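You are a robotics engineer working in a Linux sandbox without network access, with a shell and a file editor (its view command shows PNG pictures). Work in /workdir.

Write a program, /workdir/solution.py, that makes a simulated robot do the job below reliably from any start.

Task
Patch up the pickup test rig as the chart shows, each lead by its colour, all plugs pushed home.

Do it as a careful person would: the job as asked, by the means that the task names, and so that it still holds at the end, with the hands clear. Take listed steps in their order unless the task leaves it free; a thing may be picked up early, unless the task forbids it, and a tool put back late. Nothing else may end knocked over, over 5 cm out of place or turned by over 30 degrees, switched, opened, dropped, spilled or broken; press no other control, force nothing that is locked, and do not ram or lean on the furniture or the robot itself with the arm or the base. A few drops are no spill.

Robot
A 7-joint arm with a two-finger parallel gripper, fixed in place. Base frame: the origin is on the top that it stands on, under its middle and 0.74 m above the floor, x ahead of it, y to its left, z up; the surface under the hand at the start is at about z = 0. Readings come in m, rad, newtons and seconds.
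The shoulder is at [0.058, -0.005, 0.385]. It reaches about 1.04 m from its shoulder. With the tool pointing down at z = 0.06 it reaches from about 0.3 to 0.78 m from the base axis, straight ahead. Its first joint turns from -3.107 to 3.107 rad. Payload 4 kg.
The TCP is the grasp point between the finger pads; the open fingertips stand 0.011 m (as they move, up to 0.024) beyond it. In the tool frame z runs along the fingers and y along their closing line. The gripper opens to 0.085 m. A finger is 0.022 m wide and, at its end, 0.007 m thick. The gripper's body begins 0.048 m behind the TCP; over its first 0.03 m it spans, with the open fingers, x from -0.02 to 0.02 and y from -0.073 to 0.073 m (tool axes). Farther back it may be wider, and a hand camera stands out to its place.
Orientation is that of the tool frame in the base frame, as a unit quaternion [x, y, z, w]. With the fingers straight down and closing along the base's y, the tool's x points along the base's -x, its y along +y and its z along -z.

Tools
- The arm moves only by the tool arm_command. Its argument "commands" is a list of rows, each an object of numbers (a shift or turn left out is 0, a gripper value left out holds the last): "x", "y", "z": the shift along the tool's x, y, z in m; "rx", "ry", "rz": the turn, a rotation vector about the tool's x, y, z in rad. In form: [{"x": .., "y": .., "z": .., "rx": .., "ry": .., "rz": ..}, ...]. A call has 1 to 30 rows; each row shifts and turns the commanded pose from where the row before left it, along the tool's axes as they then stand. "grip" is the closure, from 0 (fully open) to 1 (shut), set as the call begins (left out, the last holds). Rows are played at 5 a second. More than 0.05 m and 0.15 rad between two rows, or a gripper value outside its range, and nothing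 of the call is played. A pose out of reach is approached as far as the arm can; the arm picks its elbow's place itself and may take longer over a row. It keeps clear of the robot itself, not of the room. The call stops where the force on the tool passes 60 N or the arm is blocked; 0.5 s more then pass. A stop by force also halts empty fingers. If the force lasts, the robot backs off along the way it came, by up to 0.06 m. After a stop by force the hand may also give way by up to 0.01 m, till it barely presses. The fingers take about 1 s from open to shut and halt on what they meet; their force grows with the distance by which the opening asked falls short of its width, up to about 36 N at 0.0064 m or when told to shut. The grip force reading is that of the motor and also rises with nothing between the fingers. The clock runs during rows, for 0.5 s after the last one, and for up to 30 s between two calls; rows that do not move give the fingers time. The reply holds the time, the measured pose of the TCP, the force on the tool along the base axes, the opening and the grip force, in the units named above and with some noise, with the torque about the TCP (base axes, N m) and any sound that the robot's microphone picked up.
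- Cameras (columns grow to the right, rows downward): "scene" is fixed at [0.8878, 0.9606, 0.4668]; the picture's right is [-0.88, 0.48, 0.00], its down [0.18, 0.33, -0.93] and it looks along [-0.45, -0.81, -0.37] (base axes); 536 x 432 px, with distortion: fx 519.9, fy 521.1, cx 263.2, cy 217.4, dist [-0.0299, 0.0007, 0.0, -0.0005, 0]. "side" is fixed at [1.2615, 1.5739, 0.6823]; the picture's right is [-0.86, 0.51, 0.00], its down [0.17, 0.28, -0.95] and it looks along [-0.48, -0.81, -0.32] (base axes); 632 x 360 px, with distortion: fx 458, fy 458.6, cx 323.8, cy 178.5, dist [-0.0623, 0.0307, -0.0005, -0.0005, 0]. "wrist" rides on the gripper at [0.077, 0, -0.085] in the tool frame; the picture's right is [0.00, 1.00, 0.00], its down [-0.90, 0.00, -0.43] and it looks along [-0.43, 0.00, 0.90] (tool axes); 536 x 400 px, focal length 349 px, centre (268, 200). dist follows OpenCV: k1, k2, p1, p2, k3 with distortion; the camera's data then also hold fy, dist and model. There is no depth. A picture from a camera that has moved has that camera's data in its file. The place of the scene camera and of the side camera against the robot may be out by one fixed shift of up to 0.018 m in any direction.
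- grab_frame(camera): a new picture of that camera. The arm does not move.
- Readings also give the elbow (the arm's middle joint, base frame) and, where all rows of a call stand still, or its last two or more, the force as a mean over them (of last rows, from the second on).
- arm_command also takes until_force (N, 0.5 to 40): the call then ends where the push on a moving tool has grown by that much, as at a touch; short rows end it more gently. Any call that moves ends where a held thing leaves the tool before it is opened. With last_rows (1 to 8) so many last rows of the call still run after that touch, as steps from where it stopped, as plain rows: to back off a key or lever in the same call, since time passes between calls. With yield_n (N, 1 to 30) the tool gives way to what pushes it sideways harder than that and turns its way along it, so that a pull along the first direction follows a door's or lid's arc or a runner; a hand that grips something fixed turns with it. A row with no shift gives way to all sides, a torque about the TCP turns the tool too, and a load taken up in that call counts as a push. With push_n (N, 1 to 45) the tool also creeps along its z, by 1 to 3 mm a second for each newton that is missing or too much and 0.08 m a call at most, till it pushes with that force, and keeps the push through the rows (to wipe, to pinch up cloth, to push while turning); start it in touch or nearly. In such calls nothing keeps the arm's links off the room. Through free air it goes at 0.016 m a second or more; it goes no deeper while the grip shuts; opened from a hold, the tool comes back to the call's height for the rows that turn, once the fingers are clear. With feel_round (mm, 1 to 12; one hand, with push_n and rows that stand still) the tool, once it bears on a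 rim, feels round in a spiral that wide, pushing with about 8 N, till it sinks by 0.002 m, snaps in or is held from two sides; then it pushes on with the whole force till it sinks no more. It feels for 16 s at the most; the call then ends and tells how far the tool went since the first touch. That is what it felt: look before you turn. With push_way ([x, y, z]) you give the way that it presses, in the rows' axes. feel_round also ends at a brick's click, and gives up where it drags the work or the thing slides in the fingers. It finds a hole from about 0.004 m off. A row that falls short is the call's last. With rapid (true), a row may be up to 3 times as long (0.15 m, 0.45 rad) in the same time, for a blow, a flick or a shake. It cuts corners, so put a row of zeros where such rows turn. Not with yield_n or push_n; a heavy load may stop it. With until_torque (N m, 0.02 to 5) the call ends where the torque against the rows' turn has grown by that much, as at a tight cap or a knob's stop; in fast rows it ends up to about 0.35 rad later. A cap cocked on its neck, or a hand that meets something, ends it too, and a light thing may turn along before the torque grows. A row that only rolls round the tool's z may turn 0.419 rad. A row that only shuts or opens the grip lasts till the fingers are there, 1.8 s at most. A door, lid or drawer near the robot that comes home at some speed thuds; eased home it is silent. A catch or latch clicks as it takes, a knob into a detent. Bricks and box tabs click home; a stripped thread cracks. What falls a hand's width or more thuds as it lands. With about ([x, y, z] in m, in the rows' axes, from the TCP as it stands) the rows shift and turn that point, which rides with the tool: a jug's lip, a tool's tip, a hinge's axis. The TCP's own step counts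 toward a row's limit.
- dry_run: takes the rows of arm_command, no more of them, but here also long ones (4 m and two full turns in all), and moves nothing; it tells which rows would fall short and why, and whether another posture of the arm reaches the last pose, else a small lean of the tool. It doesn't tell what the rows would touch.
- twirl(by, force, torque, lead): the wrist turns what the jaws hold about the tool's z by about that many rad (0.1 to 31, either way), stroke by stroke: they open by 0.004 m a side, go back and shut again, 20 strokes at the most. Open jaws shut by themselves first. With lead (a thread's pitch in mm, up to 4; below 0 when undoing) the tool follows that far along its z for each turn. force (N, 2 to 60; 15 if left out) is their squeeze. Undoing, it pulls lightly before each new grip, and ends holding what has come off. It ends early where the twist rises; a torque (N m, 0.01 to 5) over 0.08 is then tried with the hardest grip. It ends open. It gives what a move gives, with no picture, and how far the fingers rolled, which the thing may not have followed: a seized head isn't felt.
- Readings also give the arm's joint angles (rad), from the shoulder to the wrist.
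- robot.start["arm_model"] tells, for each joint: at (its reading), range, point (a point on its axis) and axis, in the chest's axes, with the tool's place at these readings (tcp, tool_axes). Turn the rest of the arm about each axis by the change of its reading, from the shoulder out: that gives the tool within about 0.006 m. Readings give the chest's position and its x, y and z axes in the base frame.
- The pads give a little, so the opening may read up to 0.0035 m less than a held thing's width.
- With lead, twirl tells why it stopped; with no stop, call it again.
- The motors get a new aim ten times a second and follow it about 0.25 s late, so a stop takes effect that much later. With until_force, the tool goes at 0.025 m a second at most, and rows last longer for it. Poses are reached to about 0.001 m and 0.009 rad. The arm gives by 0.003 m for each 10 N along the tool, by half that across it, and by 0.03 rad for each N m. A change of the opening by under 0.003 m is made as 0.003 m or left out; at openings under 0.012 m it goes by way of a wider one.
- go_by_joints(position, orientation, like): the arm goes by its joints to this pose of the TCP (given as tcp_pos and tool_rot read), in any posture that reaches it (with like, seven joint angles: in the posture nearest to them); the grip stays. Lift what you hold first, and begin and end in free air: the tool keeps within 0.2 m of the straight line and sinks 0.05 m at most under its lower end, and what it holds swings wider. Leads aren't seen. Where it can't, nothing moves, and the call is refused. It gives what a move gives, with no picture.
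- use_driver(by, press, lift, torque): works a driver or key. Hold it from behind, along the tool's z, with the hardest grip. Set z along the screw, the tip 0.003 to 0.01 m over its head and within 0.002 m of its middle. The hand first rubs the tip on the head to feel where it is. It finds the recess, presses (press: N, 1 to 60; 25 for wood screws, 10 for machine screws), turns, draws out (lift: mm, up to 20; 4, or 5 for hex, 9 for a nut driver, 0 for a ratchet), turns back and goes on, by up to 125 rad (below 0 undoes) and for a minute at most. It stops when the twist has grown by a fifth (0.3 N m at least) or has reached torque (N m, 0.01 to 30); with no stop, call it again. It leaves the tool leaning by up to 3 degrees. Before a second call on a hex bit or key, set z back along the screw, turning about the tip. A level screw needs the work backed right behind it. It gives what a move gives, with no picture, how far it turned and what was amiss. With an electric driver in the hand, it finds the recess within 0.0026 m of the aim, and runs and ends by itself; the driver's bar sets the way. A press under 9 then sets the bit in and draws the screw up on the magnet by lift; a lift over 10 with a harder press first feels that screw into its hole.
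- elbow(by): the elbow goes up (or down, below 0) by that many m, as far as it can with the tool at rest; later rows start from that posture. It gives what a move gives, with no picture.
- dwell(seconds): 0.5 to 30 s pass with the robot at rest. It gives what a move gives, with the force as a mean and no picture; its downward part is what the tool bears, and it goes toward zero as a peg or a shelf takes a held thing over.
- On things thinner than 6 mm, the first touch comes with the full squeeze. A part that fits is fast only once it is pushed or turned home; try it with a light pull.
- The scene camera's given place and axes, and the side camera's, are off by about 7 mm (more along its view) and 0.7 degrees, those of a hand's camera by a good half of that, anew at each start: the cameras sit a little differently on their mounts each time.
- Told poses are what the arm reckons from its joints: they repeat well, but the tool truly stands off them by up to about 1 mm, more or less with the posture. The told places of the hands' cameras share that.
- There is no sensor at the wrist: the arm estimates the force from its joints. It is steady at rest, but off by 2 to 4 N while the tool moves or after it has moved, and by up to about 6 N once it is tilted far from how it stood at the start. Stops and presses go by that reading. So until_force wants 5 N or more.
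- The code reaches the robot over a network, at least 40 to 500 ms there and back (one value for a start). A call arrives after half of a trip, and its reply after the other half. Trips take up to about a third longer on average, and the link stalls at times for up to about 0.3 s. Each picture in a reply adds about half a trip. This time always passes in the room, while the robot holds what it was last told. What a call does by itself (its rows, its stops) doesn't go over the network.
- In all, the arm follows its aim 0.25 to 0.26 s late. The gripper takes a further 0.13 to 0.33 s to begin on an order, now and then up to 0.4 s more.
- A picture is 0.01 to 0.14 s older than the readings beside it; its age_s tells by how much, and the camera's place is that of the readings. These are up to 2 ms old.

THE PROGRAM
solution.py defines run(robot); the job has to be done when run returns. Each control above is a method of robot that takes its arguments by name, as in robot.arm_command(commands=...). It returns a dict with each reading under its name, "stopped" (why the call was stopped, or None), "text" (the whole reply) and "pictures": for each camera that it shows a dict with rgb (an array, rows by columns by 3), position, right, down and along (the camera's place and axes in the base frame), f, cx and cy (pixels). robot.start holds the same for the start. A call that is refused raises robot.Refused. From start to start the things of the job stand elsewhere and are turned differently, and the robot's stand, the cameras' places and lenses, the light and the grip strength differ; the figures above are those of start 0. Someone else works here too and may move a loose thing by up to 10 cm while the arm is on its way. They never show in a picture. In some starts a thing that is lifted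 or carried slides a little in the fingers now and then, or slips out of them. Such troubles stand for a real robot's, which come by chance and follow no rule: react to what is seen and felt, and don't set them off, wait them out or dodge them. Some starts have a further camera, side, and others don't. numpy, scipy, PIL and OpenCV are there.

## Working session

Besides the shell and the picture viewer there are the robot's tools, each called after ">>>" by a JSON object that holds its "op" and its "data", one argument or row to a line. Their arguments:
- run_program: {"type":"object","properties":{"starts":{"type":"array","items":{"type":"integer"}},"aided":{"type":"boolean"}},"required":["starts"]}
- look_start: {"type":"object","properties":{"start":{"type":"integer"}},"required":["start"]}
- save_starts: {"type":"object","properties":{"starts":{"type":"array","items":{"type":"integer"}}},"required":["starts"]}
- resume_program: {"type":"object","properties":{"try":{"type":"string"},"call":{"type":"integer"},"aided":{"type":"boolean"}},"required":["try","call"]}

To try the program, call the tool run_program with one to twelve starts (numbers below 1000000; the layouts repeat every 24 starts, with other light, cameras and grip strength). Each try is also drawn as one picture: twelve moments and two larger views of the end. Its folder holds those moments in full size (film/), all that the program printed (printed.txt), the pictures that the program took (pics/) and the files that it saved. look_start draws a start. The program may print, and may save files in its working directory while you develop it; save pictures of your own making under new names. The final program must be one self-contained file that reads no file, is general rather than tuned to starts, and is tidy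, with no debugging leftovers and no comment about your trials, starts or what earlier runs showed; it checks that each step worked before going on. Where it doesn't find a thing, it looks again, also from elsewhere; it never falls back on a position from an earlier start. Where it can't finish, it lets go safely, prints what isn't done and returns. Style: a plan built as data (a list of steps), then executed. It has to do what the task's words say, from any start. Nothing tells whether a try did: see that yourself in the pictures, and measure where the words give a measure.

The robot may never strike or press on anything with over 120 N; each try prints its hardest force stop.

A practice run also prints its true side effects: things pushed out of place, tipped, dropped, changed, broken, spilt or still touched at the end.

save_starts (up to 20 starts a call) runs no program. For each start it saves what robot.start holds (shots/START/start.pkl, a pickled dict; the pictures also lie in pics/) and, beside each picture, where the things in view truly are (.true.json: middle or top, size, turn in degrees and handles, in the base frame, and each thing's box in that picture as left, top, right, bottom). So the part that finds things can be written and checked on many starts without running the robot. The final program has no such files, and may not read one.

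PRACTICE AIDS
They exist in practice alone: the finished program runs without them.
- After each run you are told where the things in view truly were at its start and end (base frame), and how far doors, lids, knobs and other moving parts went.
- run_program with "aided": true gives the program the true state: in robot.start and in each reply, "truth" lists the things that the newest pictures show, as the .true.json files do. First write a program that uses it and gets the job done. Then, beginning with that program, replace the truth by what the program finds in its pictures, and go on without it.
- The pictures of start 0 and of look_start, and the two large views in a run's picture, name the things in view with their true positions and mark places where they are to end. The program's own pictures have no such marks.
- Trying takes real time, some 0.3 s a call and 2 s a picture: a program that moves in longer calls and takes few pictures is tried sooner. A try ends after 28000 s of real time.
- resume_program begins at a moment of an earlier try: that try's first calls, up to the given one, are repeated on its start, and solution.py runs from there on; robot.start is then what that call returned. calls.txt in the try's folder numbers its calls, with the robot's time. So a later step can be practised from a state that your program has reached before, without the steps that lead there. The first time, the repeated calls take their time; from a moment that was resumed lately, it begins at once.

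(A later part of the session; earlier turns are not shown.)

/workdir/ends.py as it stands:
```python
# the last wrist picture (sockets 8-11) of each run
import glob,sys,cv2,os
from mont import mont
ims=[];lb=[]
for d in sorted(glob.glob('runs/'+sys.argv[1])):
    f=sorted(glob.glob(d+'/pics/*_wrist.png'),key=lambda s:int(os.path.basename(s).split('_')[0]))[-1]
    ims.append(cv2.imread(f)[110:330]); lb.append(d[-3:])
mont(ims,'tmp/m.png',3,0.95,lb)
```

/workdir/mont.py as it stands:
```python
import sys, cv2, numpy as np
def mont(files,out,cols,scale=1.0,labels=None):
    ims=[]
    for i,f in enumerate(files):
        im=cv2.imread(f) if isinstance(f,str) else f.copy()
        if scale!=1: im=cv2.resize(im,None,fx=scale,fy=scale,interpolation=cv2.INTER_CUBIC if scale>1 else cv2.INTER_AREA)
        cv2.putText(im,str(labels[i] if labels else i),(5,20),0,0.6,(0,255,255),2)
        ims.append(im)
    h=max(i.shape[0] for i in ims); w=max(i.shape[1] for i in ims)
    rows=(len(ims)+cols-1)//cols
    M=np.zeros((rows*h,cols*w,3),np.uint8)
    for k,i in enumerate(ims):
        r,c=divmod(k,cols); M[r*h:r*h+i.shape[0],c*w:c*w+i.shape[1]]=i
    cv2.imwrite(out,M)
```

>>> {"op": "run_program", "data": {
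  "starts": [288,289,290,291,292,293,294,295,296,297,298,299]
}}

```text
start 288: the program ran to its end; ended at 807 s after 370 calls; force stops 0; side effects: none; picture: runs/029_start288/film.png
truly, at the start (base frame, m): white patch lead middle [0.512, 0.418, 0.003]; white plug middle [0.45, 0.343, 0.006], turned 175.0 degrees; white plug middle [0.485, 0.324, 0.006], turned -155.0 degrees; red patch lead middle [0.22, 0.036, 0.003]; red plug middle [0.266, 0.121, 0.006], turned -146.0 degrees; red plug middle [0.297, 0.095, 0.006], turned 158.0 degrees; yellow patch lead middle [0.608, 0.386, 0.003]; yellow plug middle [0.542, 0.315, 0.006], turned -160.0 degrees; yellow plug middle [0.576, 0.295, 0.006], turned 178.0 degrees; blue patch lead middle [0.259, -0.016, 0.003]; blue plug middle [0.338, 0.04, 0.006], turned 134.0 degrees; blue plug middle [0.354, 0.003, 0.006], turned -80.0 degrees; green patch lead middle [0.862, 0.344, 0.003]; green plug middle [0.776, 0.299, 0.006], turned 153.0 degrees; green plug middle [0.802, 0.268, 0.006], turned -177.0 degrees; purple patch lead middle [0.262, -0.222, 0.003]
truly, at the end (base frame, m): white patch lead middle [0.568, 0.286, 0.021]; white plug middle [0.649, 0.246, 0.042], turned -126.0 degrees; white plug middle [0.598, 0.195, 0.042], turned -123.0 degrees; red patch lead middle [0.518, 0.227, 0.026]; red plug middle [0.547, 0.144, 0.042], turned 166.0 degrees; red plug middle [0.624, 0.221, 0.042], turned 54.0 degrees; yellow patch lead middle [0.453, 0.162, 0.02]; yellow plug middle [0.445, 0.042, 0.042], turned 39.0 degrees; yellow plug middle [0.573, 0.17, 0.042], turned 33.0 degrees; blue patch lead middle [0.412, 0.129, 0.019]; blue plug middle [0.522, 0.119, 0.042], turned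 -149.0 degrees; blue plug middle [0.42, 0.017, 0.042], turned -137.0 degrees; green patch lead middle [0.385, 0.08, 0.025]; green plug middle [0.496, 0.093, 0.042], turned -136.0 degrees; green plug middle [0.394, -0.009, 0.042], turned -128.0 degrees; purple patch lead middle [0.359, 0.057, 0.023]
All leads are plugged in.

start 289: the program ran to its end; ended at 808 s after 372 calls; force stops 0; side effects: none; picture: runs/029_start289/film.png
truly, at the start (base frame, m): white patch lead middle [0.09, 0.681, 0.005]; white plug middle [0.06, 0.59, 0.006], turned 5.0 degrees; white plug middle [0.11, 0.596, 0.006], turned 25.0 degrees; red patch lead middle [0.091, 0.177, 0.003]; red plug middle [0.086, 0.273, 0.006], turned -84.0 degrees; red plug middle [0.125, 0.267, 0.006], turned -170.0 degrees; yellow patch lead middle [0.159, 0.621, 0.003]; yellow plug middle [0.147, 0.524, 0.006], turned -168.0 degrees; yellow plug middle [0.187, 0.528, 0.006], turned -21.0 degrees; blue patch lead middle [0.194, 0.087, 0.003]; blue plug middle [0.18, 0.183, 0.006], turned -165.0 degrees; blue plug middle [0.22, 0.181, 0.006], turned -14.0 degrees; green patch lead middle [0.253, 0.653, 0.003]; green plug middle [0.277, 0.56, 0.006], turned -131.0 degrees; green plug middle [0.313, 0.577, 0.006], turned -101.0 degrees; purple patch lead middle [0.281, -0.004, 0.003]
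truly, at the end (base frame, m): white patch lead middle [0.244, 0.551, 0.024]; white plug middle [0.335, 0.583, 0.042], turned 92.0 degrees; white plug middle [0.335, 0.511, 0.042], turned -90.0 degrees; red patch lead middle [0.246, 0.496, 0.022]; red plug middle [0.335, 0.547, 0.042], turned 90.0 degrees; red plug middle [0.335, 0.439, 0.042], turned -95.0 degrees; yellow patch lead middle [0.268, 0.385, 0.018]; yellow plug middle [0.335, 0.475, 0.042], turned -40.0 degrees; yellow plug middle [0.335, 0.295, 0.042], turned -86.0 degrees; blue patch lead middle [0.261, 0.332, 0.018]; blue plug middle [0.335, 0.259, 0.042], turned 106.0 degrees; blue plug middle [0.335, 0.403, 0.042], turned 105.0 degrees; green patch lead middle [0.264, 0.283, 0.018]; green plug middle [0.335, 0.367, 0.042], turned -87.0 degrees; green plug middle [0.335, 0.223, 0.042], turned -84.0 degrees; purple patch lead middle [0.255, 0.258, 0.022]
All leads are plugged in.

start 290: the program ran to its end; ended at 1022 s after 433 calls; force stops 0; side effects: none; picture: runs/029_start290/film.png
truly, at the start (base frame, m): white patch lead middle [0.69, -0.095, 0.003]; white plug middle [0.594, -0.105, 0.006], turned 131.0 degrees; white plug middle [0.606, -0.143, 0.006], turned 161.0 degrees; red patch lead middle [0.178, -0.072, 0.003]; red plug middle [0.271, -0.096, 0.006], turned 169.0 degrees; red plug middle [0.254, -0.132, 0.006], turned 82.0 degrees; yellow patch lead middle [0.736, -0.269, 0.003]; yellow plug middle [0.651, -0.22, 0.006], turned 143.0 degrees; yellow plug middle [0.639, -0.259, 0.006], turned 111.0 degrees; blue patch lead middle [0.111, -0.248, 0.003]; blue plug middle [0.176, -0.176, 0.006], turned 146.0 degrees; blue plug middle [0.2,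 -0.208, 0.006], turned -70.0 degrees; green patch lead middle [0.859, -0.316, 0.003]; green plug middle [0.765, -0.292, 0.006], turned 77.0 degrees; green plug middle [0.764, -0.334, 0.006], turned -139.0 degrees; purple patch lead middle [0.032, -0.29, 0.003]
truly, at the end (base frame, m): white patch lead middle [0.602, -0.196, 0.021]; white plug middle [0.633, -0.285, 0.042], turned -4.0 degrees; white plug middle [0.561, -0.285, 0.042], turned -176.0 degrees; red patch lead middle [0.545, -0.197, 0.023]; red plug middle [0.489, -0.285, 0.042], turned 5.0 degrees; red plug middle [0.597, -0.285, 0.042], turned 159.0 degrees; yellow patch lead middle [0.435, -0.221, 0.017]; yellow plug middle [0.525, -0.285, 0.042], turned -178.0 degrees; yellow plug middle [0.345, -0.285, 0.042], turned -166.0 degrees; blue patch lead middle [0.374, -0.21, 0.019]; blue plug middle [0.309, -0.285, 0.042], turned 103.0 degrees; blue plug middle [0.453, -0.285, 0.042], turned 174.0 degrees; green patch lead middle [0.343, -0.199, 0.025]; green plug middle [0.417, -0.285, 0.042], turned 180.0 degrees; green plug middle [0.273, -0.285, 0.042], turned 172.0 degrees; purple patch lead middle [0.306, -0.207, 0.018]
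plug_in purple 1 - the plug is not in the fingers as it should be
plug_in purple 1 - something lies in the fingers' way
All leads are plugged in.

start 291: the program ran to its end; ended at 1011 s after 445 calls; force stops 0; side effects: none; picture: runs/029_start291/film.png
truly, at the start (base frame, m): white patch lead middle [0.459, 0.524, 0.003]; white plug middle [0.396, 0.451, 0.006], turned 174.0 degrees; white plug middle [0.43, 0.432, 0.006], turned -156.0 degrees; red patch lead middle [0.066, 0.167, 0.003]; red plug middle [0.115, 0.25, 0.006], turned -118.0 degrees; red plug middle [0.145, 0.223, 0.006], turned 156.0 degrees; yellow patch lead middle [0.636, 0.43, 0.003]; yellow plug middle [0.539, 0.424, 0.006], turned 156.0 degrees; yellow plug middle [0.55, 0.386, 0.006], turned 135.0 degrees; blue patch lead middle [0.17, 0.093, 0.003]; blue plug middle [0.203, 0.185, 0.006], turned 166.0 degrees; blue plug middle [0.237, 0.164, 0.006], turned -42.0 degrees; green patch lead middle [0.76, 0.446, 0.003]; green plug middle [0.704, 0.367, 0.006], turned -180.0 degrees; green plug middle [0.741, 0.351, 0.006], turned -150.0 degrees; purple patch lead middle [0.235, -0.201, 0.003]
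truly, at the end (base frame, m): white patch lead middle [0.496, 0.357, 0.02]; white plug middle [0.578, 0.317, 0.042], turned -132.0 degrees; white plug middle [0.528, 0.266, 0.042], turned -134.0 degrees; red patch lead middle [0.454, 0.317, 0.02]; red plug middle [0.553, 0.291, 0.042], turned -135.0 degrees; red plug middle [0.477, 0.215, 0.042], turned -142.0 degrees; yellow patch lead middle [0.392, 0.225, 0.018]; yellow plug middle [0.502, 0.24, 0.042], turned -133.0 degrees; yellow plug middle [0.375, 0.113, 0.042], turned -127.0 degrees; blue patch lead middle [0.344, 0.188, 0.018]; blue plug middle [0.349, 0.088, 0.042], turned 46.0 degrees; blue plug middle [0.451, 0.189, 0.042], turned -144.0 degrees; green patch lead middle [0.318, 0.161, 0.024]; green plug middle [0.426, 0.164, 0.042], turned 33.0 degrees; green plug middle [0.324, 0.062, 0.042], turned -133.0 degrees; purple patch lead middle [0.292, 0.149, 0.02]
plug_in purple 1 - no clear way leads there
All leads are plugged in.

start 292: the program ran to its end; ended at 1275 s after 561 calls; force stops 0; side effects: none; picture: runs/029_start292/film.png
truly, at the start (base frame, m): white patch lead middle [0.136, 0.272, 0.003]; white plug middle [0.161, 0.179, 0.006], turned -130.0 degrees; white plug middle [0.197, 0.197, 0.006], turned -100.0 degrees; red patch lead middle [0.258, -0.203, 0.002]; red plug middle [0.272, -0.131, 0.006], turned -3.0 degrees; red plug middle [0.312, -0.126, 0.006], turned -165.0 degrees; yellow patch lead middle [0.243, 0.369, 0.004]; yellow plug middle [0.212, 0.278, 0.005], turned -7.0 degrees; yellow plug middle [0.251, 0.272, 0.005], turned -6.0 degrees; blue patch lead middle [0.232, -0.354, 0.003]; blue plug middle [0.22, -0.256, 0.006], turned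 -178.0 degrees; blue plug middle [0.25, -0.263, 0.006], turned 39.0 degrees; green patch lead middle [0.294, 0.393, 0.003]; green plug middle [0.333, 0.305, 0.006], turned -122.0 degrees; green plug middle [0.366, 0.328, 0.006], turned -86.0 degrees; purple patch lead middle [0.285, -0.321, 0.004]
truly, at the end (base frame, m): white patch lead middle [0.245, 0.2, 0.02]; white plug middle [0.335, 0.161, 0.042], turned 88.0 degrees; white plug middle [0.335, 0.233, 0.042], turned -88.0 degrees; red patch lead middle [0.252, 0.162, 0.023]; red plug middle [0.335, 0.197, 0.042], turned 90.0 degrees; red plug middle [0.335, 0.089, 0.042], turned 94.0 degrees; yellow patch lead middle [0.27, 0.038, 0.028]; yellow plug middle [0.335, -0.055, 0.042], turned -91.0 degrees; yellow plug middle [0.335, 0.125, 0.042], turned 87.0 degrees; blue patch lead middle [0.269, -0.014, 0.025]; blue plug middle [0.335, 0.053, 0.042], turned 91.0 degrees; blue plug middle [0.335, -0.091, 0.042], turned -92.0 degrees; green patch lead middle [0.249, -0.058, 0.037]; green plug middle [0.335, -0.127, 0.042], turned -88.0 degrees; green plug middle [0.335, 0.017, 0.042], turned 92.0 degrees; purple patch lead middle [0.262, -0.08, 0.021]
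plug_in red 2 - the plug is not in the fingers as it should be
All leads are plugged in.

start 293: the program ran to its end; ended at 949 s after 388 calls; force stops 0; side effects: none; picture: runs/029_start293/film.png
truly, at the start (base frame, m): white patch lead middle [0.74, -0.312, 0.003]; white plug middle [0.741, -0.216, 0.006], turned 39.0 degrees; white plug middle [0.702, -0.223, 0.006], turned 175.0 degrees; red patch lead middle [0.253, 0.186, 0.003]; red plug middle [0.312, 0.11, 0.006], turned 118.0 degrees; red plug middle [0.276, 0.093, 0.006], turned 42.0 degrees; yellow patch lead middle [0.657, -0.256, 0.002]; yellow plug middle [0.581, -0.191, 0.006], turned 82.0 degrees; yellow plug middle [0.571, -0.229, 0.006], turned -168.0 degrees; blue patch lead middle [0.292, 0.058, 0.004]; blue plug middle [0.39, 0.071, 0.006], turned 85.0 degrees; blue plug middle [0.384, 0.031, 0.006], turned -133.0 degrees; green patch lead middle [0.58, -0.61, 0.003]; green plug middle [0.527, -0.53, 0.006], turned 69.0 degrees; green plug middle [0.499, -0.558, 0.006], turned 99.0 degrees; purple patch lead middle [0.27, 0.013, 0.003]
truly, at the end (base frame, m): white patch lead middle [0.568, -0.278, 0.02]; white plug middle [0.478, -0.315, 0.042], turned -40.0 degrees; white plug middle [0.529, -0.366, 0.042], turned 135.0 degrees; red patch lead middle [0.529, -0.241, 0.023]; red plug middle [0.503, -0.341, 0.042], turned 138.0 degrees; red plug middle [0.427, -0.265, 0.042], turned 131.0 degrees; yellow patch lead middle [0.443, -0.189, 0.02]; yellow plug middle [0.452, -0.29, 0.042], turned 135.0 degrees; yellow plug middle [0.325, -0.163, 0.042], turned 174.0 degrees; blue patch lead middle [0.41, -0.127, 0.02]; blue plug middle [0.402, -0.239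, 0.042], turned 129.0 degrees; blue plug middle [0.3, -0.137, 0.042], turned 132.0 degrees; green patch lead middle [0.362, -0.134, 0.06]; green plug middle [0.376, -0.214, 0.042], turned 135.0 degrees; green plug middle [0.274, -0.112, 0.042], turned 136.0 degrees; purple patch lead middle [0.361, -0.078, 0.022]
All leads are plugged in.

start 294: the program ran to its end; ended at 946 s after 403 calls; force stops 0; side effects: none; picture: runs/029_start294/film.png
truly, at the start (base frame, m): white patch lead middle [0.112, 0.735, 0.003]; white plug middle [0.11, 0.639, 0.006], turned -146.0 degrees; white plug middle [0.15, 0.646, 0.006], turned -116.0 degrees; red patch lead middle [0.212, 0.146, 0.003]; red plug middle [0.148, 0.218, 0.006], turned -76.0 degrees; red plug middle [0.183, 0.238, 0.006], turned -130.0 degrees; yellow patch lead middle [0.204, 0.614, 0.003]; yellow plug middle [0.136, 0.544, 0.006], turned -161.0 degrees; yellow plug middle [0.17, 0.523, 0.006], turned 178.0 degrees; blue patch lead middle [0.225, 0.075, 0.005]; blue plug middle [0.239, 0.171, 0.007], turned 46.0 degrees; blue plug middle [0.281, 0.155, 0.006], turned -25.0 degrees; green patch lead middle [0.305, 0.782, 0.003]; green plug middle [0.296, 0.685, 0.006], turned -151.0 degrees; green plug middle [0.335, 0.69, 0.006], turned -120.0 degrees; purple patch lead middle [0.387, -0.018, 0.003]
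truly, at the end (base frame, m): white patch lead middle [0.256, 0.536, 0.018]; white plug middle [0.335, 0.583, 0.042], turned -85.0 degrees; white plug middle [0.335, 0.511, 0.042], turned -79.0 degrees; red patch lead middle [0.256, 0.476, 0.025]; red plug middle [0.335, 0.439, 0.042], turned 95.0 degrees; red plug middle [0.335, 0.547, 0.042], turned 93.0 degrees; yellow patch lead middle [0.256, 0.386, 0.02]; yellow plug middle [0.335, 0.295, 0.042], turned 79.0 degrees; yellow plug middle [0.335, 0.475, 0.042], turned 89.0 degrees; blue patch lead middle [0.251, 0.33, 0.019]; blue plug middle [0.335, 0.403, 0.042], turned 90.0 degrees; blue plug middle [0.335, 0.259, 0.042], turned -93.0 degrees; green patch lead middle [0.285, 0.301, 0.03]; green plug middle [0.335, 0.367, 0.042], turned -61.0 degrees; green plug middle [0.335, 0.223, 0.042], turned -87.0 degrees; purple patch lead middle [0.263, 0.249, 0.022]
plug_in blue 1 - something lies in the fingers' way
All leads are plugged in.

start 295: the program ran to its end; ended at 982 s after 443 calls; force stops 0; side effects: none; picture: runs/029_start295/film.png
truly, at the start (base frame, m): white patch lead middle [0.194, 0.149, 0.003]; white plug middle [0.159, 0.058, 0.006], turned -143.0 degrees; white plug middle [0.198, 0.052, 0.006], turned -128.0 degrees; red patch lead middle [0.149, -0.392, 0.003]; red plug middle [0.127, -0.298, 0.006], turned -74.0 degrees; red plug middle [0.167, -0.297, 0.006], turned -160.0 degrees; yellow patch lead middle [0.259, 0.123, 0.003]; yellow plug middle [0.27, 0.026, 0.006], turned -83.0 degrees; yellow plug middle [0.308, 0.039, 0.006], turned -129.0 degrees; blue patch lead middle [0.266, -0.366, 0.003]; blue plug middle [0.243, -0.271, 0.006],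 turned -160.0 degrees; blue plug middle [0.283, -0.27, 0.006], turned -9.0 degrees; green patch lead middle [0.273, 0.238, 0.003]; green plug middle [0.26, 0.142, 0.006], turned 139.0 degrees; green plug middle [0.3, 0.144, 0.006], turned -79.0 degrees; purple patch lead middle [0.378, -0.52, 0.003]
truly, at the end (base frame, m): white patch lead middle [0.251, 0.047, 0.021]; white plug middle [0.335, 0.011, 0.042], turned -92.0 degrees; white plug middle [0.335, 0.083, 0.042], turned -85.0 degrees; red patch lead middle [0.254, -0.009, 0.03]; red plug middle [0.335, -0.061, 0.042], turned -109.0 degrees; red plug middle [0.335, 0.047, 0.042], turned 95.0 degrees; yellow patch lead middle [0.256, -0.117, 0.021]; yellow plug middle [0.335, -0.205, 0.042], turned -90.0 degrees; yellow plug middle [0.335, -0.025, 0.042], turned 93.0 degrees; blue patch lead middle [0.261, -0.158, 0.019]; blue plug middle [0.335, -0.241, 0.042], turned -93.0 degrees; blue plug middle [0.335, -0.097, 0.042], turned -90.0 degrees; green patch lead middle [0.274, -0.19, 0.022]; green plug middle [0.335, -0.133, 0.042], turned 86.0 degrees; green plug middle [0.335, -0.277, 0.042], turned 85.0 degrees; purple patch lead middle [0.251, -0.241, 0.021]
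All leads are plugged in.

start 296: the program ran to its end; ended at 1073 s after 435 calls; force stops 0; side effects: none; picture: runs/029_start296/film.png
truly, at the start (base frame, m): white patch lead middle [0.048, 0.663, 0.003]; white plug middle [0.07, 0.569, 0.006], turned -132.0 degrees; white plug middle [0.107, 0.586, 0.006], turned -102.0 degrees; red patch lead middle [0.228, 0.146, 0.002]; red plug middle [0.209, 0.235, 0.006], turned -7.0 degrees; red plug middle [0.248, 0.243, 0.006], turned -161.0 degrees; yellow patch lead middle [0.257, 0.602, 0.007]; yellow plug middle [0.182, 0.541, 0.006], turned 165.0 degrees; yellow plug middle [0.213, 0.517, 0.006], turned 144.0 degrees; blue patch lead middle [0.301, 0.007, 0.003]; blue plug middle [0.234, 0.077, 0.006], turned -137.0 degrees; blue plug middle [0.268, 0.098, 0.006], turned 19.0 degrees; green patch lead middle [0.262, 0.742, 0.003]; green plug middle [0.259, 0.646, 0.006], turned -158.0 degrees; green plug middle [0.298, 0.653, 0.006], turned -75.0 degrees
truly, at the end (base frame, m): white patch lead middle [0.252, 0.533, 0.019]; white plug middle [0.335, 0.583, 0.042], turned 91.0 degrees; white plug middle [0.335, 0.511, 0.042], turned -85.0 degrees; red patch lead middle [0.248, 0.503, 0.021]; red plug middle [0.335, 0.547, 0.042], turned -99.0 degrees; red plug middle [0.335, 0.439, 0.042], turned -93.0 degrees; yellow patch lead middle [0.256, 0.387, 0.02]; yellow plug middle [0.335, 0.295, 0.042], turned 87.0 degrees; yellow plug middle [0.335, 0.475, 0.042], turned 89.0 degrees; blue patch lead middle [0.264, 0.327, 0.025]; blue plug middle [0.335, 0.259, 0.042], turned 95.0 degrees; blue plug middle [0.335, 0.403, 0.042], turned 93.0 degrees; green patch lead middle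 [0.251, 0.298, 0.02]; green plug middle [0.335, 0.223, 0.042], turned 87.0 degrees; green plug middle [0.335, 0.367, 0.042], turned 90.0 degrees; purple patch lead middle [0.252, 0.266, 0.026]
plug_in red 2 - the plug is not in the fingers as it should be
All leads are plugged in.

start 297: the program ran to its end; ended at 824 s after 382 calls; force stops 0; side effects: none; picture: runs/029_start297/film.png
truly, at the start (base frame, m): white patch lead middle [0.637, 0.334, 0.003]; white plug middle [0.546, 0.301, 0.006], turned 145.0 degrees; white plug middle [0.567, 0.267, 0.006], turned 175.0 degrees; red patch lead middle [0.242, 0.087, 0.003]; red plug middle [0.32, 0.143, 0.006], turned -141.0 degrees; red plug middle [0.337, 0.107, 0.006], turned 132.0 degrees; yellow patch lead middle [0.603, 0.466, 0.003]; yellow plug middle [0.529, 0.404, 0.006], turned -167.0 degrees; yellow plug middle [0.56, 0.38, 0.006], turned 171.0 degrees; blue patch lead middle [0.321, -0.056, 0.003]; blue plug middle [0.343, 0.039, 0.006], turned 175.0 degrees; blue plug middle [0.379, 0.022, 0.006], turned -37.0 degrees; green patch lead middle [0.809, 0.391, 0.003]; green plug middle [0.747, 0.318, 0.006], turned 175.0 degrees; green plug middle [0.782, 0.299, 0.006], turned -155.0 degrees; purple patch lead middle [0.227, -0.193, 0.003]
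truly, at the end (base frame, m): white patch lead middle [0.566, 0.287, 0.02]; white plug middle [0.649, 0.246, 0.042], turned -114.0 degrees; white plug middle [0.598, 0.195, 0.042], turned -134.0 degrees; red patch lead middle [0.524, 0.245, 0.02]; red plug middle [0.624, 0.22, 0.042], turned -136.0 degrees; red plug middle [0.547, 0.144, 0.042], turned -138.0 degrees; yellow patch lead middle [0.457, 0.16, 0.024]; yellow plug middle [0.573, 0.17, 0.042], turned -128.0 degrees; yellow plug middle [0.445, 0.042, 0.042], turned -131.0 degrees; blue patch lead middle [0.412, 0.128, 0.018]; blue plug middle [0.522, 0.119, 0.042], turned 63.0 degrees; blue plug middle [0.42, 0.017, 0.042], turned -139.0 degrees; green patch lead middle [0.385, 0.079, 0.028]; green plug middle [0.496, 0.093, 0.042], turned -134.0 degrees; green plug middle [0.394, -0.009, 0.042], turned -128.0 degrees; purple patch lead middle [0.373, 0.081, 0.02]
All leads are plugged in.

start 298: the program ran to its end; ended at 866 s after 384 calls; force stops 0; side effects: none; picture: runs/029_start298/film.png
truly, at the start (base frame, m): white patch lead middle [0.771, 0.282, 0.003]; white plug middle [0.674, 0.289, 0.006], turned 121.0 degrees; white plug middle [0.679, 0.25, 0.006], turned 151.0 degrees; red patch lead middle [0.142, 0.342, 0.003]; red plug middle [0.237, 0.363, 0.006], turned -165.0 degrees; red plug middle [0.237, 0.323, 0.006], turned 109.0 degrees; yellow patch lead middle [0.652, 0.137, 0.003]; yellow plug middle [0.561, 0.17, 0.006], turned 133.0 degrees; yellow plug middle [0.555, 0.131, 0.006], turned 112.0 degrees; blue patch lead middle [0.235, 0.24, 0.01]; blue plug middle [0.317, 0.269, 0.006], turned -152.0 degrees; blue plug middle [0.298, 0.234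, 0.006], turned -124.0 degrees; green patch lead middle [0.829, 0.014, 0.003]; green plug middle [0.754, 0.075, 0.006], turned 86.0 degrees; green plug middle [0.736, 0.039, 0.006], turned 116.0 degrees; purple patch lead middle [0.126, 0.177, 0.003]
truly, at the end (base frame, m): white patch lead middle [0.603, 0.205, 0.023]; white plug middle [0.633, 0.115, 0.042], turned 5.0 degrees; white plug middle [0.561, 0.115, 0.042], turned -178.0 degrees; red patch lead middle [0.542, 0.197, 0.035]; red plug middle [0.489, 0.115, 0.042], turned -1.0 degrees; red plug middle [0.597, 0.115, 0.042], turned -178.0 degrees; yellow patch lead middle [0.435, 0.187, 0.019]; yellow plug middle [0.525, 0.115, 0.042], turned -178.0 degrees; yellow plug middle [0.345, 0.115, 0.042], turned -173.0 degrees; blue patch lead middle [0.369, 0.196, 0.022]; blue plug middle [0.453, 0.115, 0.042], turned 177.0 degrees; blue plug middle [0.309, 0.115, 0.042], turned 10.0 degrees; green patch lead middle [0.339, 0.197, 0.03]; green plug middle [0.417, 0.115, 0.042], turned -10.0 degrees; green plug middle [0.273, 0.115, 0.042], turned -176.0 degrees; purple patch lead middle [0.313, 0.2, 0.023]
All leads are plugged in.

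start 299: the program ran to its end; ended at 860 s after 366 calls; force stops 0; side effects: none; picture: runs/029_start299/film.png
truly, at the start (base frame, m): white patch lead middle [0.62, 0.472, 0.003]; white plug middle [0.526, 0.451, 0.006], turned 137.0 degrees; white plug middle [0.542, 0.415, 0.006], turned 168.0 degrees; red patch lead middle [0.305, -0.018, 0.003]; red plug middle [0.352, 0.067, 0.006], turned 151.0 degrees; red plug middle [0.382, 0.041, 0.006], turned 170.0 degrees; yellow patch lead middle [0.625, 0.36, 0.003]; yellow plug middle [0.56, 0.287, 0.006], turned -159.0 degrees; yellow plug middle [0.595, 0.267, 0.006], turned 180.0 degrees; blue patch lead middle [0.198, -0.029, 0.003]; blue plug middle [0.28, 0.024, 0.006], turned 127.0 degrees; blue plug middle [0.294, -0.015, 0.006], turned -38.0 degrees; green patch lead middle [0.885, 0.242, 0.003]; green plug middle [0.789, 0.243, 0.006], turned 124.0 degrees; green plug middle [0.797, 0.204, 0.006], turned 155.0 degrees; purple patch lead middle [0.298, -0.248, 0.003]
truly, at the end (base frame, m): white patch lead middle [0.562, 0.286, 0.02]; white plug middle [0.598, 0.195, 0.042], turned 34.0 degrees; white plug middle [0.649, 0.246, 0.042], turned 34.0 degrees; red patch lead middle [0.525, 0.247, 0.023]; red plug middle [0.624, 0.221, 0.042], turned -155.0 degrees; red plug middle [0.547, 0.144, 0.042], turned -142.0 degrees; yellow patch lead middle [0.463, 0.154, 0.017]; yellow plug middle [0.573, 0.17, 0.042], turned 9.0 degrees; yellow plug middle [0.445, 0.042, 0.042], turned -104.0 degrees; blue patch lead middle [0.411, 0.128, 0.019]; blue plug middle [0.522, 0.119, 0.042], turned 59.0 degrees; blue plug middle [0.42, 0.017, 0.042], turned -144.0 degrees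; green patch lead middle [0.386, 0.104, 0.027]; green plug middle [0.496, 0.093, 0.042], turned 47.0 degrees; green plug middle [0.395, -0.009, 0.042], turned -135.0 degrees; purple patch lead middle [0.361, 0.077, 0.021]
All leads are plugged in.
```

```bash
cd /workdir && cp solution.py solution_029.py && python3 ends.py '029*' && ls runs/029_start288 && ls runs/029_start288/film
```

```text
calls.txt
film
film.png
pics
printed.txt
solution.py
00_0s.png
01_20s.png
02_61s.png
03_90s.png
04_123s.png
05_164s.png
06_251s.png
07_322s.png
08_400s.png
09_499s.png
10_700s.png
11_807s.png
```

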